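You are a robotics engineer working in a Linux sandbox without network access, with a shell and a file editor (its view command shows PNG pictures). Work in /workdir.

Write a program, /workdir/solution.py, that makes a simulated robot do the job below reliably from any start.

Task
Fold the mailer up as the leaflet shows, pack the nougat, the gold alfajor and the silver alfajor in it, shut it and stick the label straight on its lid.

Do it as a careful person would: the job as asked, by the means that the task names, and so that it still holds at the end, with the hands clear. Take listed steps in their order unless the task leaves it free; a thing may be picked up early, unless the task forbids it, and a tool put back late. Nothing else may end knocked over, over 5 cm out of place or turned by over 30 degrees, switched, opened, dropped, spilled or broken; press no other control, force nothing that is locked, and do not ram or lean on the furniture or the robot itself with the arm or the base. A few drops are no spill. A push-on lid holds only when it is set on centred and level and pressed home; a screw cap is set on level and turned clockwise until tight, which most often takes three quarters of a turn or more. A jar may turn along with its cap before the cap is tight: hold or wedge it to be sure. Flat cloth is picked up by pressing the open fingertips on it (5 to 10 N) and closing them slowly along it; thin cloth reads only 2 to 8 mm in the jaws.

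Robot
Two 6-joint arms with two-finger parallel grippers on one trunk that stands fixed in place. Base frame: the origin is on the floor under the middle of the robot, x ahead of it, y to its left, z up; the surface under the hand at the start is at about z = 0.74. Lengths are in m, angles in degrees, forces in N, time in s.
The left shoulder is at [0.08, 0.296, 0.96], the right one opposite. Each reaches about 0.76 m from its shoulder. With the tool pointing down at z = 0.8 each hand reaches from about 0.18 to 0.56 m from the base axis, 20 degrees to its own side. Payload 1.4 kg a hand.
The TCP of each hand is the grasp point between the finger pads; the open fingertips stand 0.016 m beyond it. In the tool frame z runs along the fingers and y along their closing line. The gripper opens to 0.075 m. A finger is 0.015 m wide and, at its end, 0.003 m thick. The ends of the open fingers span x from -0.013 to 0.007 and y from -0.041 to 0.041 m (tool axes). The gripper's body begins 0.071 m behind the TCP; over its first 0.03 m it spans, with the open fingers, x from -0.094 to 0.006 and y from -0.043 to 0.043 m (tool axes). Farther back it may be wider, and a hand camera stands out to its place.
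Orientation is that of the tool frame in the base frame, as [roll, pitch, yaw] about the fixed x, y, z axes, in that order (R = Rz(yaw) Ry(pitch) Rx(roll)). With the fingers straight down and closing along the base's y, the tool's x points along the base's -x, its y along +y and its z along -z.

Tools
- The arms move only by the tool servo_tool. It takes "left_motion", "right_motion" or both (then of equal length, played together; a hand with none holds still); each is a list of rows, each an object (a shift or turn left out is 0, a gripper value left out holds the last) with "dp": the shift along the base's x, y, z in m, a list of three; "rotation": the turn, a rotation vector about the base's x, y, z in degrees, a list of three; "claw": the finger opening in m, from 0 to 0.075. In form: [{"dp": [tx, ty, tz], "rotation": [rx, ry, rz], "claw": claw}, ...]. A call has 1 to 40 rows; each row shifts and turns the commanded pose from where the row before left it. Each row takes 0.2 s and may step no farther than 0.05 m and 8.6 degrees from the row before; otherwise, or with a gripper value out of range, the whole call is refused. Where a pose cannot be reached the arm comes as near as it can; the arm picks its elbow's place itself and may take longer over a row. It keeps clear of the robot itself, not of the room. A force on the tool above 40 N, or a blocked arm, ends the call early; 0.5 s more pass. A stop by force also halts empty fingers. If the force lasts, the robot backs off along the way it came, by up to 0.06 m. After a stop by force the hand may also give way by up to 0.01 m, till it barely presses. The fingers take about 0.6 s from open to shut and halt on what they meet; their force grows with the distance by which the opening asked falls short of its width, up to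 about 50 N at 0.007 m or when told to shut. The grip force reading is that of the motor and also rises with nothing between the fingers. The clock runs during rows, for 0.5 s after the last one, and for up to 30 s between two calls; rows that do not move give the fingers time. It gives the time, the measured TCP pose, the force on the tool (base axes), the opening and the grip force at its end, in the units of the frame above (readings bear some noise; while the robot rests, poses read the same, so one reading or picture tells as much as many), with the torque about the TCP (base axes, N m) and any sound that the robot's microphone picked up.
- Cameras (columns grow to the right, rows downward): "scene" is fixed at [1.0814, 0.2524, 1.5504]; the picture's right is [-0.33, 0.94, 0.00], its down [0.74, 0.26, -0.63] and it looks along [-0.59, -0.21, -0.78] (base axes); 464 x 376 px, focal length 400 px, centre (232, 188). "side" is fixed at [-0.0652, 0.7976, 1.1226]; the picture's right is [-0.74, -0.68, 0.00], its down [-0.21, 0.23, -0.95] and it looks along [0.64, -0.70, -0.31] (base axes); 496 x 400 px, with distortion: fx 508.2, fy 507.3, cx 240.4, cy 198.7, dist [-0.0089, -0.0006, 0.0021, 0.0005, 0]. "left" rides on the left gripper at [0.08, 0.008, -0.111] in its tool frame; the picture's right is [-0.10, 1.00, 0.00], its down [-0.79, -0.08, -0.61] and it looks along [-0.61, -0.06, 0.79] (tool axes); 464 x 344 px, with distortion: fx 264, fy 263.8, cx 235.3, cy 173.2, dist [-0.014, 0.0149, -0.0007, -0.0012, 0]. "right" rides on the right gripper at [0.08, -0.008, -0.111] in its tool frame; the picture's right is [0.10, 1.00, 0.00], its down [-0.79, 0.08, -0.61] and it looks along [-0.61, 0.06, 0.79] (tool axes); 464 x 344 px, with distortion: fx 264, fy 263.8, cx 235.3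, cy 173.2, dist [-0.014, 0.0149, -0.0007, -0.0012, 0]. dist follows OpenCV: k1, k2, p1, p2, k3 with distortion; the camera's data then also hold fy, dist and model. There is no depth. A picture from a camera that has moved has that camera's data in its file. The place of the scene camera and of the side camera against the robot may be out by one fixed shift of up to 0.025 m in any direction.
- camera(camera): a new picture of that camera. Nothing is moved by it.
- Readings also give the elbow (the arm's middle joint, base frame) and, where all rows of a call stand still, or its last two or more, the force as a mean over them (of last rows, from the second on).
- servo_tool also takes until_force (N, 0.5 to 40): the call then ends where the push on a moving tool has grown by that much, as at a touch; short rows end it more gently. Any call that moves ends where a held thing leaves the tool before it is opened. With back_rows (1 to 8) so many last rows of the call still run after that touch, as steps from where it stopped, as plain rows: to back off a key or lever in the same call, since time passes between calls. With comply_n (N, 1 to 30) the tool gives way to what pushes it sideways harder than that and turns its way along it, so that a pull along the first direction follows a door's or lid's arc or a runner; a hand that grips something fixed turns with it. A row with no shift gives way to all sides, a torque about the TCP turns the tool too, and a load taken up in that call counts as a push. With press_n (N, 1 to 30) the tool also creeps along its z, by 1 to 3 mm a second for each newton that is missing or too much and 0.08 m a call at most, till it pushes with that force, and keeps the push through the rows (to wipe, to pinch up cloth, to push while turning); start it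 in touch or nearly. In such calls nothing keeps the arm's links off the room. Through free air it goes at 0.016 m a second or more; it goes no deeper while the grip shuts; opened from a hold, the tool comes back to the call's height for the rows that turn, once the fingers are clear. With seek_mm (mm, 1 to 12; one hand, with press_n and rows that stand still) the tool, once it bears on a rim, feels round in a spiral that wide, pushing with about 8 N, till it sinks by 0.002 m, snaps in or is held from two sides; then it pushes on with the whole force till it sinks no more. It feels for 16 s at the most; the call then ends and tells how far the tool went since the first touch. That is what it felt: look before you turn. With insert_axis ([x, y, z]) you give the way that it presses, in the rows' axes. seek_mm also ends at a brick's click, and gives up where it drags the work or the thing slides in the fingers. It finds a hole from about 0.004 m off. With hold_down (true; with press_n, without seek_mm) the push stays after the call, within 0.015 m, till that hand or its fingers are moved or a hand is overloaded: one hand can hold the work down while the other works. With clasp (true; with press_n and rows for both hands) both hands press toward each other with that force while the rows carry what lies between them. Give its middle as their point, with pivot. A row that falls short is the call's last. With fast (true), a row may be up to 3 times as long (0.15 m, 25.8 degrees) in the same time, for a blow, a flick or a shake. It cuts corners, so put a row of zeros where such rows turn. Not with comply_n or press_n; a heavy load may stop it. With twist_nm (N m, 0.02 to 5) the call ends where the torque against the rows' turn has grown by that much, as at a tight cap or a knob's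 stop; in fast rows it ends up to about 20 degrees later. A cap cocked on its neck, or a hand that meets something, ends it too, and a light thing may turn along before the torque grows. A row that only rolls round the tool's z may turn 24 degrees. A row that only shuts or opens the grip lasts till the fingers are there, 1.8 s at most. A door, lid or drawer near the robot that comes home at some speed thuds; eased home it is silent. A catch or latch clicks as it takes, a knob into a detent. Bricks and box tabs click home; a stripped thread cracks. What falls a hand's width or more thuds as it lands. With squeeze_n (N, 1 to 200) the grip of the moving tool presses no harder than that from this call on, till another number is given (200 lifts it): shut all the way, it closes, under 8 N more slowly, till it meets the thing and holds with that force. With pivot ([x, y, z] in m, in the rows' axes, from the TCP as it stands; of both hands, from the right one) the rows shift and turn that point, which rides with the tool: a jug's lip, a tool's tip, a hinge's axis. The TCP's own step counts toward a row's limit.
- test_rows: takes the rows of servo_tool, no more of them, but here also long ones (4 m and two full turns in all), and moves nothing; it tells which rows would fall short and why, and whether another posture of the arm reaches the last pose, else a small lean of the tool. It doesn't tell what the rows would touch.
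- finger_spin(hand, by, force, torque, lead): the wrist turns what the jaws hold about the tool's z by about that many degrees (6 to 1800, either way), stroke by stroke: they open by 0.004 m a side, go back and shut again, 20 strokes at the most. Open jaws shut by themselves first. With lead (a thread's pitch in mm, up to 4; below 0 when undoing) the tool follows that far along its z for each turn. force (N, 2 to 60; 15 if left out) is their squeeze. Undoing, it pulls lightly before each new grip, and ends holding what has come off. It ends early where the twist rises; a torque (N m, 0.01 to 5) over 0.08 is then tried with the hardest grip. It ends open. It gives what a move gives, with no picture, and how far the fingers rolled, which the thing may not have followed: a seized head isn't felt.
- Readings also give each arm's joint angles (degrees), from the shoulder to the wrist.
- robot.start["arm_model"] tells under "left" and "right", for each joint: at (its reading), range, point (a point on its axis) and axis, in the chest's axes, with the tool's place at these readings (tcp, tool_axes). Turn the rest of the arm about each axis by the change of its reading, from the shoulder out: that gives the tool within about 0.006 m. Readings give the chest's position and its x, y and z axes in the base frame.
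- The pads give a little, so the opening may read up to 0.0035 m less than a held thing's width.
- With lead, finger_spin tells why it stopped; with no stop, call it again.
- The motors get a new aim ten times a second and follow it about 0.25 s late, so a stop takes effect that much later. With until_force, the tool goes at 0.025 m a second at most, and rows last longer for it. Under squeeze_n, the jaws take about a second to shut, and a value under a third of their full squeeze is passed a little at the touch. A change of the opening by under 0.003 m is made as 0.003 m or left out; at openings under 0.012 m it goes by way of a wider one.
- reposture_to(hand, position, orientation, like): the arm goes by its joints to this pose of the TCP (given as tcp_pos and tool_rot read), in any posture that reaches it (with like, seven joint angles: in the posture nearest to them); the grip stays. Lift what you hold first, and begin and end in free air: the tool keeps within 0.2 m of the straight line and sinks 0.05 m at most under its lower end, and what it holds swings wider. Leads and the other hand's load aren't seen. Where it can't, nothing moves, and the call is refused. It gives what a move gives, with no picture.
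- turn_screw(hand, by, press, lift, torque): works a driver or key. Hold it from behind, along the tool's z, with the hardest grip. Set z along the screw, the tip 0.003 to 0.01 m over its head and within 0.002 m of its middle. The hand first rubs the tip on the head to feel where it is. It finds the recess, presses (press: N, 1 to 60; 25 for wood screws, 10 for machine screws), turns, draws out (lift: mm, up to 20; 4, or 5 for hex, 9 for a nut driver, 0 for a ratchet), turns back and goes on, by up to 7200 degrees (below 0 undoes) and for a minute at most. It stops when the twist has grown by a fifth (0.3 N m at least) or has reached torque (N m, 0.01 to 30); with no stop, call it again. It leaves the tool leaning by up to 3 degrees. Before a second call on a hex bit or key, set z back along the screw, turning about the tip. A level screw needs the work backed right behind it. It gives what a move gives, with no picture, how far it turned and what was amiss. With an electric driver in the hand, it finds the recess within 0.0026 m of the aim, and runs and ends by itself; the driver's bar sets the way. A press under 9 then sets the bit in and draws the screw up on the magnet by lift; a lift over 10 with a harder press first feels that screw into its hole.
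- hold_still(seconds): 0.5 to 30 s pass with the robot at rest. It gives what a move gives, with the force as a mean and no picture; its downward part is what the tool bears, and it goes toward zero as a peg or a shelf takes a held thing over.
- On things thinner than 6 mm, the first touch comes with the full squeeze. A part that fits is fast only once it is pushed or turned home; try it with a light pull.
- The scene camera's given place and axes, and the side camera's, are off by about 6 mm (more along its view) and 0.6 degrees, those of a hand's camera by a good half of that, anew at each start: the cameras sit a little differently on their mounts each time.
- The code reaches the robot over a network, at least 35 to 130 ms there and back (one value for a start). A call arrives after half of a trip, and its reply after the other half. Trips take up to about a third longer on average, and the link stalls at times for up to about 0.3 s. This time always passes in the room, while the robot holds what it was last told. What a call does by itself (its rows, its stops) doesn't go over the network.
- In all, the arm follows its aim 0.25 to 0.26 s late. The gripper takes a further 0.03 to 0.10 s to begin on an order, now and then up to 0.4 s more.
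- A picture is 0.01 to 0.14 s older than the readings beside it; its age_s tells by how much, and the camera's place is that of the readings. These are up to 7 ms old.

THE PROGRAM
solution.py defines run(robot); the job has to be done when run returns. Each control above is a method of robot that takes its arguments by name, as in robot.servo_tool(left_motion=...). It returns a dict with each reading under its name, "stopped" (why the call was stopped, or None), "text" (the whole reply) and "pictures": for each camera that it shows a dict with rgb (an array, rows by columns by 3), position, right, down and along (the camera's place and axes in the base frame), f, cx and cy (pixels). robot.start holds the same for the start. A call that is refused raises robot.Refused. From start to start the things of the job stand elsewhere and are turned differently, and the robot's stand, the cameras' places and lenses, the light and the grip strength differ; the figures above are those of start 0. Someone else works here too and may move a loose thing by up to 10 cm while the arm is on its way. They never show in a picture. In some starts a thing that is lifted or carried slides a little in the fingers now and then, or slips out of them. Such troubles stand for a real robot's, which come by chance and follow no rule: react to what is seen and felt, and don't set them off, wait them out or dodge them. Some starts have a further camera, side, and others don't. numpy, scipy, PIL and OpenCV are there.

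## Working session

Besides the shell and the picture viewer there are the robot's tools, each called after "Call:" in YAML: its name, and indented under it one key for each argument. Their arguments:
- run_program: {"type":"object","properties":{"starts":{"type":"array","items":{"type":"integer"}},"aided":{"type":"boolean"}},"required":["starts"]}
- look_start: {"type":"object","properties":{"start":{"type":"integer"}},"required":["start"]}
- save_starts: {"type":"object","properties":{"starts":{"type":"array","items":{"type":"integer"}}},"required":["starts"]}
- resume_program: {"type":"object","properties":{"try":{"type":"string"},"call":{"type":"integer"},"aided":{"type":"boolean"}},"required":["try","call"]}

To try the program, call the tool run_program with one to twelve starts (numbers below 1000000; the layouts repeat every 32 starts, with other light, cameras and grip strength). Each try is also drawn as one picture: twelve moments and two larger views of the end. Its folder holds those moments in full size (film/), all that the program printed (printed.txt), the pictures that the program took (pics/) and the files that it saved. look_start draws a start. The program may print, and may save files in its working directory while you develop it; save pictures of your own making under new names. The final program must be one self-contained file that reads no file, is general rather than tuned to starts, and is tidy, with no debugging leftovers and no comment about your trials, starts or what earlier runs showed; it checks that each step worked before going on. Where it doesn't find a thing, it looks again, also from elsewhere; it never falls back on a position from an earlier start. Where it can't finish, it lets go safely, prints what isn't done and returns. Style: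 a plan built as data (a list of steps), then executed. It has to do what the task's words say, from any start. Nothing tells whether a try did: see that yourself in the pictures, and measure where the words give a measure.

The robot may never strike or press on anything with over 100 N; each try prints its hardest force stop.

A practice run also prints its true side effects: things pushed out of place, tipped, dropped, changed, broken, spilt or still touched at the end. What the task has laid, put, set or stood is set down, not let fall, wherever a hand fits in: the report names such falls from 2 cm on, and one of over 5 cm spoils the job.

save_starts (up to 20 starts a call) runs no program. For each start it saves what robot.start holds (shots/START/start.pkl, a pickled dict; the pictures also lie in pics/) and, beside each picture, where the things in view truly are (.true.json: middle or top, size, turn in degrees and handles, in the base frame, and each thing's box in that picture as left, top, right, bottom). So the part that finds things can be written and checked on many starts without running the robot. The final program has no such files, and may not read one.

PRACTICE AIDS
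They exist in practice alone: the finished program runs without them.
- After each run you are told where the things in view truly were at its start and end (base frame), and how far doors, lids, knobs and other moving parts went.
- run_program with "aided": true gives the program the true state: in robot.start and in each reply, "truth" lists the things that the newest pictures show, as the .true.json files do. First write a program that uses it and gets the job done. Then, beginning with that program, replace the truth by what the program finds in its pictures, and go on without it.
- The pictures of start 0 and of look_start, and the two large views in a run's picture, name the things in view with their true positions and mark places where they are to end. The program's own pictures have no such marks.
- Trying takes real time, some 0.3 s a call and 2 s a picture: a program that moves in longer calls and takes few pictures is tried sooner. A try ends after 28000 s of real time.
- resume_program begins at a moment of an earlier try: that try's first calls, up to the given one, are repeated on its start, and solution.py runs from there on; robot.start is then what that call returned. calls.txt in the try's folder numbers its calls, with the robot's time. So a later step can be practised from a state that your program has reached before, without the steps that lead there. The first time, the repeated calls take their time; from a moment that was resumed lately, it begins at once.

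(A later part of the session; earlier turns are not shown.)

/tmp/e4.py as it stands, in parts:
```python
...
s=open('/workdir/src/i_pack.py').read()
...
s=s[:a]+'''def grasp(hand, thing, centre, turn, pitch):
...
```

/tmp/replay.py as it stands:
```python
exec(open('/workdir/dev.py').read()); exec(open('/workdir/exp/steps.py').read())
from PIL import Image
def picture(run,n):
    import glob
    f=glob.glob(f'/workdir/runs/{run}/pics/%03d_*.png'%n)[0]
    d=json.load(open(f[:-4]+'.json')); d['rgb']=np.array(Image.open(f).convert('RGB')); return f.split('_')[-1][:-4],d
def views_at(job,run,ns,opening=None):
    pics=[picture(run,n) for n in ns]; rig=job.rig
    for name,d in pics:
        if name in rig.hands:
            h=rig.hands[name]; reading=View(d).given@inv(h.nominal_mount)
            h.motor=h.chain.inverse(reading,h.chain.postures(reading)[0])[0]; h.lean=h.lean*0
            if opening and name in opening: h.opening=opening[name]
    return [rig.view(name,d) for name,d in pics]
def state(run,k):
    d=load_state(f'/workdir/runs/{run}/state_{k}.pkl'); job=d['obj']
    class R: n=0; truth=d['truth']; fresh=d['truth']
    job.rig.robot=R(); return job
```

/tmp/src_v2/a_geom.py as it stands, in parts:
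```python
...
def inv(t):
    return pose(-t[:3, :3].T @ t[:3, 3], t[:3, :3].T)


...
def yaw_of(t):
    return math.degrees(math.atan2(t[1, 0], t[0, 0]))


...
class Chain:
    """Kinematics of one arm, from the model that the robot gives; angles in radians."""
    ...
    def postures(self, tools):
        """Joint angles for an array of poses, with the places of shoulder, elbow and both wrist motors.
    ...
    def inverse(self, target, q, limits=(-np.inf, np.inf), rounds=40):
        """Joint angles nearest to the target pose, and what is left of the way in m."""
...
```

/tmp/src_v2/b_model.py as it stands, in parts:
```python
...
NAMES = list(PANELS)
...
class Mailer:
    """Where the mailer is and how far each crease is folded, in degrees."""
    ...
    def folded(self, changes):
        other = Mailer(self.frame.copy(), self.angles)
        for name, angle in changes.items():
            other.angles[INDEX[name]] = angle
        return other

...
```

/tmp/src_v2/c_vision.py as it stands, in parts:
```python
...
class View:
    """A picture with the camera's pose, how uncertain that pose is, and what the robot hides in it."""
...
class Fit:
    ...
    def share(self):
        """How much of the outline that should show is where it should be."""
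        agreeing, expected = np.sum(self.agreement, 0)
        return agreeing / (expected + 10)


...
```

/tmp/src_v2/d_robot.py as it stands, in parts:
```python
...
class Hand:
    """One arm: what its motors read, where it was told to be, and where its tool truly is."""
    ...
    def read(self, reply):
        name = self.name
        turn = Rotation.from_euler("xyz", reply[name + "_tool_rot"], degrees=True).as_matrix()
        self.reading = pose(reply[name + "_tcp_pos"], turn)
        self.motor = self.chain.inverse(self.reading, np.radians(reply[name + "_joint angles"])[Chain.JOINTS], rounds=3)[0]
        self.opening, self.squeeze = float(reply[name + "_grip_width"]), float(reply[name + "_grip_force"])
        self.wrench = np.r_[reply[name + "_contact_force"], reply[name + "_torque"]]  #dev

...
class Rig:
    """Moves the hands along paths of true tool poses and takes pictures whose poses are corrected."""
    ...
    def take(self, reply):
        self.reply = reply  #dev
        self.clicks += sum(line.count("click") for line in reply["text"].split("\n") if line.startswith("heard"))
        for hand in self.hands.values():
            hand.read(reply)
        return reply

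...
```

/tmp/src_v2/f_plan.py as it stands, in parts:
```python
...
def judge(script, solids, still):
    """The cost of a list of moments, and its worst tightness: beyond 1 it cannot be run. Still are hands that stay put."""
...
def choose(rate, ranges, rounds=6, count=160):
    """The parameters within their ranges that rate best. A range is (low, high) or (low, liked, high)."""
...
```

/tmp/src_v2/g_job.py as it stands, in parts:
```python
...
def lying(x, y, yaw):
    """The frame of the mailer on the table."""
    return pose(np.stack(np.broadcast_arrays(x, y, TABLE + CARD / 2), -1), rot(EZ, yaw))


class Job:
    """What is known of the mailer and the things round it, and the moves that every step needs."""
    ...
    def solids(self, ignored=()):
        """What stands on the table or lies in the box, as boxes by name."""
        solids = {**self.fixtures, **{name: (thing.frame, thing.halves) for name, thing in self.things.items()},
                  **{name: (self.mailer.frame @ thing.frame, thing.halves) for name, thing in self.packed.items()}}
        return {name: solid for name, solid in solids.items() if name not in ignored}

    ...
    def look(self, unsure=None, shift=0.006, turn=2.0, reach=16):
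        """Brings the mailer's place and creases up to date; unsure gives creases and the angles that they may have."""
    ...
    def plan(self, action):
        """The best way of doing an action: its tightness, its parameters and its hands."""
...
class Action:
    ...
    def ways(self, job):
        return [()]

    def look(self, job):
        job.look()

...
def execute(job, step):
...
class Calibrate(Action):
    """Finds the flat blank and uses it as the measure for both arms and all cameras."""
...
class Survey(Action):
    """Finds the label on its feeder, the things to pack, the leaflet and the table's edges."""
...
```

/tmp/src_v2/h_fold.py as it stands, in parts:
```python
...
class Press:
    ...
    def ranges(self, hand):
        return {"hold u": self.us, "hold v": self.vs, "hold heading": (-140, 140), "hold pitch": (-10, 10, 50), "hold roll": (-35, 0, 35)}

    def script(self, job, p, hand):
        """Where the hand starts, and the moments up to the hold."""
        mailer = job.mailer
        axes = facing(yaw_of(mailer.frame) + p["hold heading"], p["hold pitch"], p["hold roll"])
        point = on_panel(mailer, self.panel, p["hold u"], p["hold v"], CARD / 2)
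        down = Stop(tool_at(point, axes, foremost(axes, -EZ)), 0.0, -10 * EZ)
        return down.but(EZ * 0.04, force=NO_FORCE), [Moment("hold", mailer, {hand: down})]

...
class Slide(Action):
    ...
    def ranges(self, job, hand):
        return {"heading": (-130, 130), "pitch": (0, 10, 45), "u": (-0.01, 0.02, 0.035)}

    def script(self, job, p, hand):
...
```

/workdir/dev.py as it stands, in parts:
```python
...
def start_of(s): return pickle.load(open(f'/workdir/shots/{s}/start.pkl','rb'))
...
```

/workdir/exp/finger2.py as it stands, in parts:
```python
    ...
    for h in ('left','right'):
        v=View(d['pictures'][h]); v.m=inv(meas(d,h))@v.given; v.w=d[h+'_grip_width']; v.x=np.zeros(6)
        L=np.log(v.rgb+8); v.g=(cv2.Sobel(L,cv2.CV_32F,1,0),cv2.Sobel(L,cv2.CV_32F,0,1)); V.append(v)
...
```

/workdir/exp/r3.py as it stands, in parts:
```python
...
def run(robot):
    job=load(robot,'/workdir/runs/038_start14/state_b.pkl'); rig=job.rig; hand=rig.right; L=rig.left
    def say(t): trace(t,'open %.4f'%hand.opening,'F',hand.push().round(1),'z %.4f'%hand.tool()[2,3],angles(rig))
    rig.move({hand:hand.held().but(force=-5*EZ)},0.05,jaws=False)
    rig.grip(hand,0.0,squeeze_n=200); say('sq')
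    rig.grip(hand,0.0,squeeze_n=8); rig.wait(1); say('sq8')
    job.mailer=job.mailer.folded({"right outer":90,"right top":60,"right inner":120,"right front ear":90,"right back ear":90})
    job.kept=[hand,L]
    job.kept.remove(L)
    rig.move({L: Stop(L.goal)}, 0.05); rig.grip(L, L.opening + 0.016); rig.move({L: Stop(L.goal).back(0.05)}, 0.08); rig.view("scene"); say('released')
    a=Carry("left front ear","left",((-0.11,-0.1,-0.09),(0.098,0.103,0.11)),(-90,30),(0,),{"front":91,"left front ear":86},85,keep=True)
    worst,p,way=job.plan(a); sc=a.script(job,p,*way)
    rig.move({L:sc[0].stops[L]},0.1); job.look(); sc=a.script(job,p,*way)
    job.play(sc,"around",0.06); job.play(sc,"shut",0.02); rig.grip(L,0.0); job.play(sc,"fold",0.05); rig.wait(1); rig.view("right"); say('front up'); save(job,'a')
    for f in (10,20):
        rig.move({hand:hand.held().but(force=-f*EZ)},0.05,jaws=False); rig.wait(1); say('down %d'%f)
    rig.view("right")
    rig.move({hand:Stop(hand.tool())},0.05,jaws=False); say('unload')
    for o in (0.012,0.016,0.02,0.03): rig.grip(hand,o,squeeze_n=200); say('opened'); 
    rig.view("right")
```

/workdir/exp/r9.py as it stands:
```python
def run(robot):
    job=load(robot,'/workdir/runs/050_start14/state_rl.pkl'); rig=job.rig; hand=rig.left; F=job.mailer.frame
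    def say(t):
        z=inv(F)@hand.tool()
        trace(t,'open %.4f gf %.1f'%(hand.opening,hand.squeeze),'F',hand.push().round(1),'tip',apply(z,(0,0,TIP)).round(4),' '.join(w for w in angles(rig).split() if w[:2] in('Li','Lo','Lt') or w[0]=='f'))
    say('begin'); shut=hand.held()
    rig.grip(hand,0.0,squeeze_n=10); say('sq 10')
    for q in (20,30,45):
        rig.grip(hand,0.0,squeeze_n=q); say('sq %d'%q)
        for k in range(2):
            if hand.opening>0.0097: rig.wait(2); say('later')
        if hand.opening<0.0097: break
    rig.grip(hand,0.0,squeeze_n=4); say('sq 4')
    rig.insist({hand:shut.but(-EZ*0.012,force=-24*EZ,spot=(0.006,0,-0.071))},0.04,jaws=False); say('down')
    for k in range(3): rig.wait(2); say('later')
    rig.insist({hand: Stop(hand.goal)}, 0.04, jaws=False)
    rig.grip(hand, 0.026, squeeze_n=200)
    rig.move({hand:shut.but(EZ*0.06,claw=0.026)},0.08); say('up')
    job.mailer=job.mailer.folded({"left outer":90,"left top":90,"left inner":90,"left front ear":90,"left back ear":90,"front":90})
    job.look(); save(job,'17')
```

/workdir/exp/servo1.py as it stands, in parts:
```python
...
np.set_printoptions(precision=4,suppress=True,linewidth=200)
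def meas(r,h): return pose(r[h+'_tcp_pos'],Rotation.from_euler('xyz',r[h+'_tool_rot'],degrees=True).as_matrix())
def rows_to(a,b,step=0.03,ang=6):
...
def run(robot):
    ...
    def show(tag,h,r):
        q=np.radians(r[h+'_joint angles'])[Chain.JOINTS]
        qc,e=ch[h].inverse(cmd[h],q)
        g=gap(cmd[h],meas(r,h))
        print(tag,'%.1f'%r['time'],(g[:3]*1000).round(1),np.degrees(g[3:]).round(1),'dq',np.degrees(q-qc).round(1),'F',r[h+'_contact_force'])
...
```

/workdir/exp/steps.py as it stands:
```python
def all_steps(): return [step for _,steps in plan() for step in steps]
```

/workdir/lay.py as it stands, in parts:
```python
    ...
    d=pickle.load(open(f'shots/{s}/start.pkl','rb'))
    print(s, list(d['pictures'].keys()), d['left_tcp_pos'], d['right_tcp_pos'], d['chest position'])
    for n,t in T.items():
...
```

```bash
cd /workdir; cat > /tmp/fake.py <<'E'
exec(open('/tmp/replay.py').read())
RUN='086_start1036'
NS=sorted(int(os.path.basename(f)[:3]) for f in glob.glob(f'runs/{RUN}/pics/*.png') if not os.path.basename(f).startswith('000'))
def trace(*a): print(*a)
for n in 'show_plan show_move show_find tie_truth report'.split(): globals()[n]=lambda *a,**k:None
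def show_find(job,name,score,top): print('find',name,round(score,2),top[:3,3].round(3),round(yaw_of(top)))
class Fake:
    class Refused(Exception): pass
    def __init__(s): s.start=start_of(1036); s.k=0; s.cur=dict(s.start); s.n=0; s.truth=s.fresh=[]
    def sync(s):
        for name,h in s.rig.hands.items():
            for n in NS[s.k:]:
                cam,d=picture(RUN,n)
                if cam==name:
                    r=View(d).given@inv(h.nominal_mount); q=h.chain.inverse(r,h.chain.postures(r)[0])[0]
                    j=np.zeros(7); j[Chain.JOINTS]=np.degrees(q)
                    s.cur.update({name+'_tcp_pos':r[:3,3],name+'_tool_rot':Rotation.from_matrix(r[:3,:3]).as_euler('xyz',degrees=True),name+'_joint angles':j,name+'_grip_width':h.claw}); break
        s.cur.update(stopped=None,text='',pictures={}); return dict(s.cur)
    def servo_tool(s,**k): return s.sync()
    def test_rows(s,**k): return {'text':''}
    def camera(s,camera):
        r=s.sync(); cam,d=picture(RUN,NS[s.k]); assert cam==camera,(cam,camera,NS[s.k]); s.k+=1; r['pictures']={cam:d}; return r
Hand.learn=lambda *a:None
f=Fake(); f.rig=rig=Rig(f); job=Job(rig)
execute(job,Calibrate()); print([(h.name,np.degrees(h.offset).round(1)) for h in rig.hands.values()],job.mailer.frame[:3,3],NS[f.k])
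execute(job,Survey()); print(NS[f.k])
f.k=NS.index(81)+1; job.mailer=Mailer(lying(0.40,0.2,5)); f.k=NS.index(79); f.sync(); job.look(shift=0.025,turn=6,reach=40); print(job.mailer.frame[:3,3])
execute(job,Calibrate()); print([(h.name,np.degrees(h.offset).round(1)) for h in rig.hands.values()],job.mailer.frame[:3,3],NS[f.k])
job.mailer=Mailer(lying(0.397,0.21,6)).folded({'front':48,'left back ear':82,'right back ear':82})
f.k=NS.index(288); rig.left.claw=0.075; rig.take(f.sync()); fit=job.look({'front':range(0,66,8)},shift=0.01); print(job.mailer.frame[:3,3],yaw_of(job.mailer.frame),{n:round(job.mailer[n]) for n in NAMES[1:] if abs(job.mailer[n])>1},fit.share())
step=plan()[3][1][2]
for way in step.ways(job):
    c,w,p=choose(lambda p: judge(step.script(job,p,*way),job.solids(),[]),step.ranges(job,*way))
    print(way[0].name,way[1:],round(w,2))
    if way[0].name=='right' and way[1]==-1: print(p); judge.verbose=0.6; judge(step.script(job,p,*way),job.solids(),[]); judge.verbose=False
for h in rig.hands.values(): print(h.name,np.degrees(h.chain.low).round(),np.degrees(h.chain.high).round())
print(f.start['chest position'])
E
python3 /tmp/fake.py 2>&1 | cut -c1-220 | tail -50
```

```text
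left [(247, 267), (249, 271), (249, 266), (234, 253), (143, 179)]
right [(251, 268), (209, 234), (188, 230), (237, 273), (190, 235)]
calibration [1.5 0.9 1.4 1.5 2.3 1.2 1.8 3.2 1.4 1.4] [-1.4 -0.9  1.5  1.3 -0.9 -2.9] [ 1.8  0.2 -0.2 -1.7  0.3 -3.3] [-0.0098  0.0102  0.0001  0.0228]
scene [(403, 429)]
[('left', array([-1.4, -0.9,  1.5,  1.3, -0.9, -2.9])), ('right', array([ 1.8,  0.2, -0.2, -1.7,  0.3, -3.3]))] [0.4402 0.226  0.7415] 35
find label 0.85 [ 0.476 -0.122  0.815] 13
find nougat 0.59 [0.646 0.423 0.756] 34
find gold alfajor 0.57 [ 0.393 -0.114  0.758] 0
find silver alfajor 0.75 [ 0.338 -0.266  0.758] 0
bounds [0.235 0.52 ] [0.645 0.125]
58
[0.3901 0.2056 0.7415]
left [(254, 277), (253, 274), (252, 266), (243, 260), (127, 167)]
right [(154, 168), (76, 82), (140, 168), (198, 228), (131, 164)]
calibration [2.  1.1 2.  1.3 2.2 1.9 2.3 2.7 1.6 1.1 2.1 1.  1.4 1.1 1.3 1.  1.9 1.5 1.9] [-1.7 -0.4  1.3  1.  -0.9 -3. ] [ 2.1  0.6 -0.9 -1.4  0.3 -3.3] [-0.0102  0.0125  0.0002  0.0247 -0.0001  0.0023  0.0002  0.0038]
scene [(324, 336)]
[('left', array([-1.7, -0.4,  1.3,  1. , -0.9, -3. ])), ('right', array([ 2.1,  0.6, -0.9, -1.4,  0.3, -3.3]))] [0.39   0.2079 0.7415] 113
[0.3883 0.2196 0.7415] 7.483829507501899 {'front': 48, 'left back ear': 82, 'right back ear': 84} 0.8789407313997478
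right (1, 22) 2.44
right (-1, 22) 1.0
{'u': np.float64(-0.105), 'v': np.float64(-0.012984133121532099), 'aim': np.float64(62.27744551003143)}
  key around ['right'] [(0.0, 0), (0.0, 0), (0.81, 56)] ['r:trunk']
  key fold ['right'] [(0.0, 0), (0.0, 0), (0.67, 55)] ['r:trunk']
  key fold ['right'] [(0.45, 2), (0.0, 0), (1.0, 55)] ['r:trunk']
left (1, 22) 1.45
left (-1, 22) 1.53
right (1, 32) 2.44
right (-1, 32) 1.0
{'u': np.float64(-0.10496821146878395), 'v': np.float64(-0.012733120691347643), 'aim': np.float64(62.22637665945389)}
  key around ['right'] [(0.0, 0), (0.0, 0), (0.6, 56)] ['r:trunk']
  key fold ['right'] [(0.0, 0), (0.0, 0), (0.62, 55)] ['r:trunk']
  key fold ['right'] [(0.55, 2), (0.0, 0), (1.0, 55)] ['r:trunk']
left (1, 32) 1.42
left (-1, 32) 1.57
left [-148.  -88.    2.  -88.    2. -118.] [173. 118. 175.  88. 178. 118.]
right [-148.  -88.    2.  -88.    2. -118.] [173. 118. 175.  88. 178. 118.]
[0.0001, 0.0001, 0.9601]
```

```bash
cd /workdir; ls; cmp solution.py /tmp/final_v2.py && echo same; ls runs | tail -15; wc solution.py; wc src/*
```

```text
build.sh
dev.py
devhead.py
exp
final.sh
go.sh
lay.py
lg.sh
mont.py
pics
runs
seq.py
shots
solution.py
src
start0
up.py
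v
same
085_start35
085_start67
085_start99
086_start1035
086_start1036
086_start1037
086_start1038
086_start1039
086_start1040
086_start1041
086_start1042
086_start1043
086_start1052
086_start1059
086_start1062
  2930  17894 148689 solution.py
   191   1003   7566 src/a_geom.py
   143    810   6343 src/b_model.py
   322   2159  16921 src/c_vision.py
   149   1224   9272 src/c_wares.py
   316   1831  16340 src/d_robot.py
    91    609   4973 src/e_calib.py
   188   1333  10055 src/f_plan.py
   275   1604  13689 src/g_job.py
   587   3507  30907 src/h_fold.py
   173   1063   9234 src/i_pack.py
   252   1565  13734 src/j_shut.py
   197    992   8534 src/k_label.py
   101    525   4625 src/m_plan.py
  2985  18225 152193 total
```

```bash
cd /workdir; ls runs/086_start1035; cat src/m_plan.py; sed -n 1,200p src/h_fold.py
```

```text
calls.txt
film
film.png
pics
printed.txt
solution.py


# ---------------------------------------------------------------- the plan

def span(side, *values):
    return sorted(SIDES[side] * value for value in values)


def front_ear(side):
    name, spot = side + " front ear", ((-0.108, -0.102, -0.095), span(side, 0.1, 0.108, 0.118))
    return Carry(name, None, spot, span(side, -50, 0, 20), (0, 25), {name: FULL_FOLD}, 72, Press("base", (-0.03, 0.04), (-0.2, 0.2)))


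def back_ear(side):
    name, spot = side + " back ear", ((0.075, 0.088, 0.105), span(side, 0.095, 0.1, 0.105))
    return [Pry(name, (0.075, 0.085, 0.098), (56, 46, 38), 40), Carry(name, None, spot, span(side, -135, -90, -45), (22, 32), {name: FULL_FOLD}, 72)]


def back_wall(peak, enough, keep):
    """The left hand raises the back wall by its ear."""
    spot = ((0.085, 0.095, 0.105), (0.098, 0.103, 0.11))
    return Carry("left back ear", "left", spot, (-150, -45), (0,), {"back": peak, "left back ear": 88}, enough, keep=keep)


def packing(name, side, place):
    return [Move(Shift(wanted=(name, side))), Drag(name, side), Pick(name, side), Put(name, side, place)]


def plan():
    """The job's stages in their order, each with its steps."""
    return [
        ("find the mailer and the things round it", [Calibrate(), Survey()]),
        ("draw the blank within reach", [Slide(), Calibrate()]),
        ("crease the back wall's ears", [Slide(8), *back_ear("right"), *back_ear("left")]),
        ("fold the front wall up", [Slide(8), Pry("front", (0.025, 0.04, 0.06), (48, 40, 32), 42),
                                    Carry("front", "right left", ((-0.105, -0.09, -0.08), (-0.06, 0.06)), (-65, 0, 65), (22, 32), {"front": FULL_FOLD}, 72)]),
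        ("turn its ears in", [Slide(8), front_ear("left"), front_ear("right")]),
        ("fold the back wall up and roll the right side wall in", [Slide(3), Hold("right", Press("base", (-0.04, 0.03), (-0.22, -0.14))), back_wall(62, 22, False),
                                                                   back_wall(91, 80, True), Release("right"), Roll("right"), Release()]),
        ("roll the left side wall in", [Keep("right"), Shift((0.39, 0.165, 0), slack=4), Roll("left")]),
        ("bring the box before the robot", [Keep(), Shift(wanted=("nougat", "left")), Release()]),
        ("pack the nougat", packing("nougat", "left", (0.004, -0.036))),
        ("pack the gold alfajor", packing("gold alfajor", "right", (0.004, 0.022))),
        ("pack the silver alfajor", packing("silver alfajor", "right", (0.004, 0.022))),
        ("crease the flap", [Move(Shift()), Keep("right", (-0.025, -0.015, 0), (30, 45, 55), [Flap.PEAK]), Shift(), Flap(), Release()]),
        ("crease the wings", [Move(Shift()), Wings()]),
        ("lead the wings and the flap into the box and shut the lid", [Move(Shift()), Enter(), Tuck()]),
        ("lay the label on the lid", [Inspect(), Peel(), Stick()]),
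        ("press the label on", [Smooth()]),
    ]


def carry_out(job, steps, tries=4):
    """Executes the steps of a stage in their order. After a mishap the hands let go of the mailer and the stage starts over with a fresh look."""
    try:
        for step in steps:
            execute(job, step)
    except Unfinished:
        if tries == 1:
            raise
        start_over(job)
        carry_out(job, steps, tries - 1)


def start_over(job):
    execute(job, Release())
    if job.rounds:
        job.park()
        job.look(shift=0.02, turn=5, reach=32)


def stand_clear(job):
    """Sets down what the hands still carry, lets go of the mailer and parks the hands."""
    rig = job.rig
    for hand in rig.hands.values():
        if hand.carries:
            place = hand.carries.frame
            job.travel({hand: Stop(place @ inv(hand.grip)).but(EZ * 0.06)})
            rig.move({hand: Stop(hand.goal).but(-EZ * 0.058)}, 0.04, jaws=False)
            hand.carries = None
        if hand in job.kept or hand.goal[2, 3] < TABLE + 0.12:
            rig.move({hand: Stop(hand.goal)}, 0.05, jaws=False)
            rig.grip(hand, hand.opening + 0.012, squeeze_n=200)
            rig.move({hand: Stop(hand.goal).but(EZ * 0.07)}, 0.06)
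    job.kept = []
    if job.mailer:
        job.park()


def run(robot):
    job, stages = Job(Rig(robot)), plan()
    try:
        while stages:
            carry_out(job, stages[0][1])
            stages.pop(0)
    except (Unfinished, robot.Refused) as trouble:
        print(f"Stopped, as {trouble}. Not done: {'; '.join(name for name, _ in stages)}.")
    try:
        stand_clear(job)
    except (Unfinished, robot.Refused) as trouble:
        print(f"The hands are not parked, as {trouble}.")


# ---------------------------------------------------------------- holding the mailer

NO_FORCE = np.zeros(3)


def tool_at(point, axes, spot):
    """The pose that puts a spot of the tool at a point."""
    return pose(point - turned(axes, spot), axes)


def section(height):
    """The corners of the shut fingers' cross section at that height over their tips."""
    heights, *sizes = np.array(FINGER_SECTIONS)[::-1].T
    back, front, thick = (np.interp(TIP - height, heights, size) for size in sizes)
    return np.array(box_corners((back, front), (-thick, thick), (TIP - height,)))


def foremost(axes, direction, corners=section(0)):
    """The spot of the shut fingertips that stands out most in a direction."""
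    reach = turned(np.swapaxes(axes, -1, -2), direction) @ corners.T
    weight = np.exp((reach - reach.max(-1, keepdims=True)) / 0.0005)
    return weight @ corners / weight.sum(-1, keepdims=True)


def on_panel(mailer, panel, u, v, w=0.0):
    return apply(mailer.poses()[INDEX[panel]], np.stack(np.broadcast_arrays(u, v, w), -1))


def scaled(amount, direction):
    return np.asarray(amount)[..., None] * direction


def stop_of(script, phase, hand):
    return next(moment.stops[hand] for moment in reversed(script) if moment.phase == phase and hand in moment.stops)


class Press:
    """Holds a flat panel down with the shut fingertips."""

    def __init__(self, panel, us, vs):
        self.panel, self.us, self.vs = panel, us, vs

    def ranges(self, hand):
        return {"hold u": self.us, "hold v": self.vs, "hold heading": (-140, 140), "hold pitch": (-10, 10, 50), "hold roll": (-35, 0, 35)}

    def script(self, job, p, hand):
        """Where the hand starts, and the moments up to the hold."""
        mailer = job.mailer
        axes = facing(yaw_of(mailer.frame) + p["hold heading"], p["hold pitch"], p["hold roll"])
        point = on_panel(mailer, self.panel, p["hold u"], p["hold v"], CARD / 2)
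        down = Stop(tool_at(point, axes, foremost(axes, -EZ)), 0.0, -10 * EZ)
        return down.but(EZ * 0.04, force=NO_FORCE), [Moment("hold", mailer, {hand: down})]

    def take(self, job, script, hand):
        down = stop_of(script, "hold", hand)
        job.rig.move({hand: down.but(EZ * 0.006, force=NO_FORCE)}, 0.08)
        job.rig.move({hand: [down.but(force=NO_FORCE), down]}, 0.03)

    def leave(self, job, script, hand):
        down = stop_of(script, "hold", hand).but(force=NO_FORCE)
        job.rig.move({hand: [down, down.but(EZ * 0.01), down.but(EZ * 0.04)]}, 0.08)


def bumping(job, outline, places, room):
    """The cost of sliding an outline of the mailer straight to each of these places (x, y, yaw), past the things on the table."""
    now = vec(*job.mailer.frame[:2, 3], yaw_of(job.mailer.frame))
    frames = lying(*np.moveaxis(now + np.multiply.outer((0, 0.3, 0.6, 1), places - now), -1, 0))
    posts = {name: (frame, halves + EZ * (name in job.things)) for name, (frame, halves) in job.solids(job.packed).items()}
    clear = distances(outline @ np.swapaxes(frames[..., :3, :3], -1, -2) + frames[..., None, :3, 3], posts).min(-2)
    return ((np.maximum(np.minimum(clear[0], room) - clear[1:], 0) / 0.007) ** 2 + (np.maximum(np.minimum(clear[0], 0.006) - clear[1:], 0) / 0.002) ** 2).sum((0, 2))


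def overhanging(job, places):
    """The cost of the mailer's base being near the table's edges at each of these places."""
    frames = lying(*places.T)[:, None]
    corners = turned(frames[..., :3, :3], OUTLINES[0]) + frames[..., :3, 3]
    return (np.maximum(0.022 - job.inside(corners).min(1), 0) / 0.006) ** 2


class Slide(Action):
    """Drags the blank under the open fingertips to where both hands can fold it. The fingertips slip, so it follows only in part."""

    tries, PRESS, FOLLOWS = 7, 6.0, vec(0.6, 0.6, 1, 1, 1, 0.42)
    PLACES = np.array(list(itertools.product(np.arange(0.35, 0.445, 0.01), np.arange(0.04, 0.235, 0.015), range(-12, 13, 4))))

    def __init__(self, slack=0.5):
        self.slack, self.strokes = slack, 0

    def costs(self, job, places):
        x, y, yaw = places.T
        handy = ((x - 0.393) / 0.025) ** 2 + (np.maximum(0.165 - y + 0.002 * yaw, 0) / 0.04) ** 2 + (np.maximum(y - 0.19, 0) / 0.03) ** 2 + (yaw / 8) ** 2
        return handy + overhanging(job, places) + bumping(job, EDGE_POINT[::6], places, 0.02)

    def done(self, job):
        costs = self.costs(job, np.vstack([(*job.mailer.frame[:2, 3], yaw_of(job.mailer.frame)), self.PLACES]))
        self.goal = lying(*self.PLACES[costs[1:].argmin()])
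        trace("slide", costs[0].round(1), costs[1:].min().round(1), self.PLACES[costs[1:].argmin()])  #dev
        return costs[0] < costs.min() + self.slack + 0.1 * self.strokes ** 2 or job.mailer["back"] > 15

    def ways(self, job):
        return [(hand,) for hand in hands_for(job, None)]

    def ranges(self, job, hand):
        return {"heading": (-130, 130), "pitch": (0, 10, 45), "u": (-0.01, 0.02, 0.035)}

    def script(self, job, p, hand):
        mailer = job.mailer
        stroke = gap(mailer.frame, self.goal) / self.FOLLOWS
        stroke = np.r_[stroke[:3] * min(1, 0.16 / max(np.linalg.norm(stroke[:3]), 0.01)), np.clip(stroke[3:], -0.8, 0.8)]
        moved, slip = Mailer(nudge(mailer.frame, stroke * self.FOLLOWS), mailer.angles), (stroke * (1 - self.FOLLOWS))[:3]
        axes, point, spot = facing(yaw_of(mailer.frame) + p["heading"], p["pitch"]), on_panel(mailer, "base", p["u"], 0, CARD / 2) - slip / 2, vec(0.007, 0, TIP)
        down = Stop(tool_at(point, axes, spot), 0.07, -self.PRESS * EZ, spot=spot)
        pulling = down.but(force=self.PRESS * (0.45 * stroke[:3] / max(np.linalg.norm(stroke[:3]), 0.02) - EZ))
        light, there = down.but(force=NO_FORCE), pulling.but(tool=tool_at(point + stroke[:3], rot_exp(stroke[3:]) @ axes, spot))
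        before = [("start", light.but(EZ * 0.04)), ("down", light.but(EZ * 0.005)), ("press", light), ("press", down), ("drag", pulling)]
        after = [("drag", there), ("up", there.but(force=NO_FORCE)), ("up", there.but(EZ * 0.07, force=NO_FORCE))]
        return [Moment(phase, shape, {hand: stop}) for shape, stops in ((mailer, before), (moved, after)) for phase, stop in stops]

    def run(self, job, script, hand):
        job.play(script, "down", 0.08)
        job.play(script, "press", 0.03)
        job.play(script, "drag", 0.03)
        job.play(script, "up", 0.08)
        job.mailer, self.strokes = script[-1].mailer, self.strokes + 1
        job.look(shift=0.025, turn=6, reach=40)


# ---------------------------------------------------------------- folding

FULL_FOLD = 141.0
DWELL = 7.0


def set_after(peak):
    """The angle that a crease keeps after it was held at the peak."""
    return 0.63 * (peak - 10)


def outward(panel):
    return np.array(PANELS[panel][2] + (0,), float)


def hands_for(job, names, panel="base"):
    """The named hands, or both, with the one nearer to the panel first."""
    hands, middle = job.rig.hands, on_panel(job.mailer, panel, *OUTLINES[INDEX[panel]].mean(0))
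    return [hands[name] for name in names.split()] if names else sorted(hands.values(), key=lambda hand: -hand.side * middle[1])


def crease_heading(panel, flip):
    """The heading along a crease of the flat blank, with the panel on the hand's left (flip 1) or right."""
    out = outward(panel)
    return wrap(math.degrees(math.atan2(out[1], out[0])) - 90 * flip)


def flips(job, hand, panel):
    """The flips that the hand's wrist can turn to, the easier one first."""
    turn = {flip: abs(wrap(yaw_of(job.mailer.frame) + crease_heading(panel, flip) - bearing(hand, job.mailer.frame[:3, 3]))) for flip in (1, -1)}
    return sorted((flip for flip in turn if turn[flip] < 130), key=turn.get)


def length_of(panel):
    """How far a panel reaches from its crease, without its tabs."""
    return (OUTLINES[INDEX[panel]] - CREASE_POINT[INDEX[panel]]).dot(outward(panel)).max() - 0.004 * panel.endswith("inner")


class Pry(Action):
    """Raises a panel off the table with one hand: a fingertip presses at the crease,
    the other finger's pad grips the panel's edge, and the hand rolls over. Part of the bend stays."""

    SQUEEZE, PRESS, tries = 7.0, 12.0, 10

    def __init__(self, panel, along, rolls, enough):
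        self.panel, self.along, self.rolls, self.enough = panel, along, rolls, enough
        self.strokes, self.tilt = 0, 1.2

    def done(self, job):
        return job.mailer[self.panel] > self.enough - 3 * max(self.strokes - 2, 0)

    def ways(self, job):
        return [(hand, flip, roll) for roll in self.rolls for hand in hands_for(job, None, self.panel) for flip in flips(job, hand, self.panel)]

    def ranges(self, job, *way):
        return {"side": (-1, 1), "along": self.along, "pitch": (-12, 2, 14), "end pitch": (-25, 2, 40)}

    def script(self, job, p, hand, flip, roll):
        mailer, out, i = job.mailer, outward(self.panel), INDEX[self.panel]
        frame, begin = mailer.frame[:3, :3], max(mailer[self.panel], 0)
        reach = length_of(self.panel) * math.cos(math.radians(begin))
        opening = min(0.075, reach + 0.013)
        spare = float(np.clip(opening - reach, 0.0045, 0.007))
        tilt = math.degrees(CARD / opening) + self.tilt if begin < 5 else 0.0
        along = p["along"] * (np.sign(p["side"]) if self.panel == "front" else 1)
        pivot = apply(mailer.frame, CREASE_POINT[i] + scaled(along, np.abs(np.cross(out, EZ))) + out * (reach + spare - opening) + EZ * CARD / 2)

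        def stop(angle, claw):
            pitch = p["pitch"] + (p["end pitch"] - p["pitch"]) * max(0.0, angle - 12) / (roll - 12)
            axes = frame @ rot(CREASE_AXIS[i], angle - tilt) @ facing(crease_heading(self.panel, flip), pitch)
            tip = np.stack(np.broadcast_arrays(np.clip(pitch * 0.002, -0.007, 0.007), -flip * claw / 2, TIP), -1)
```

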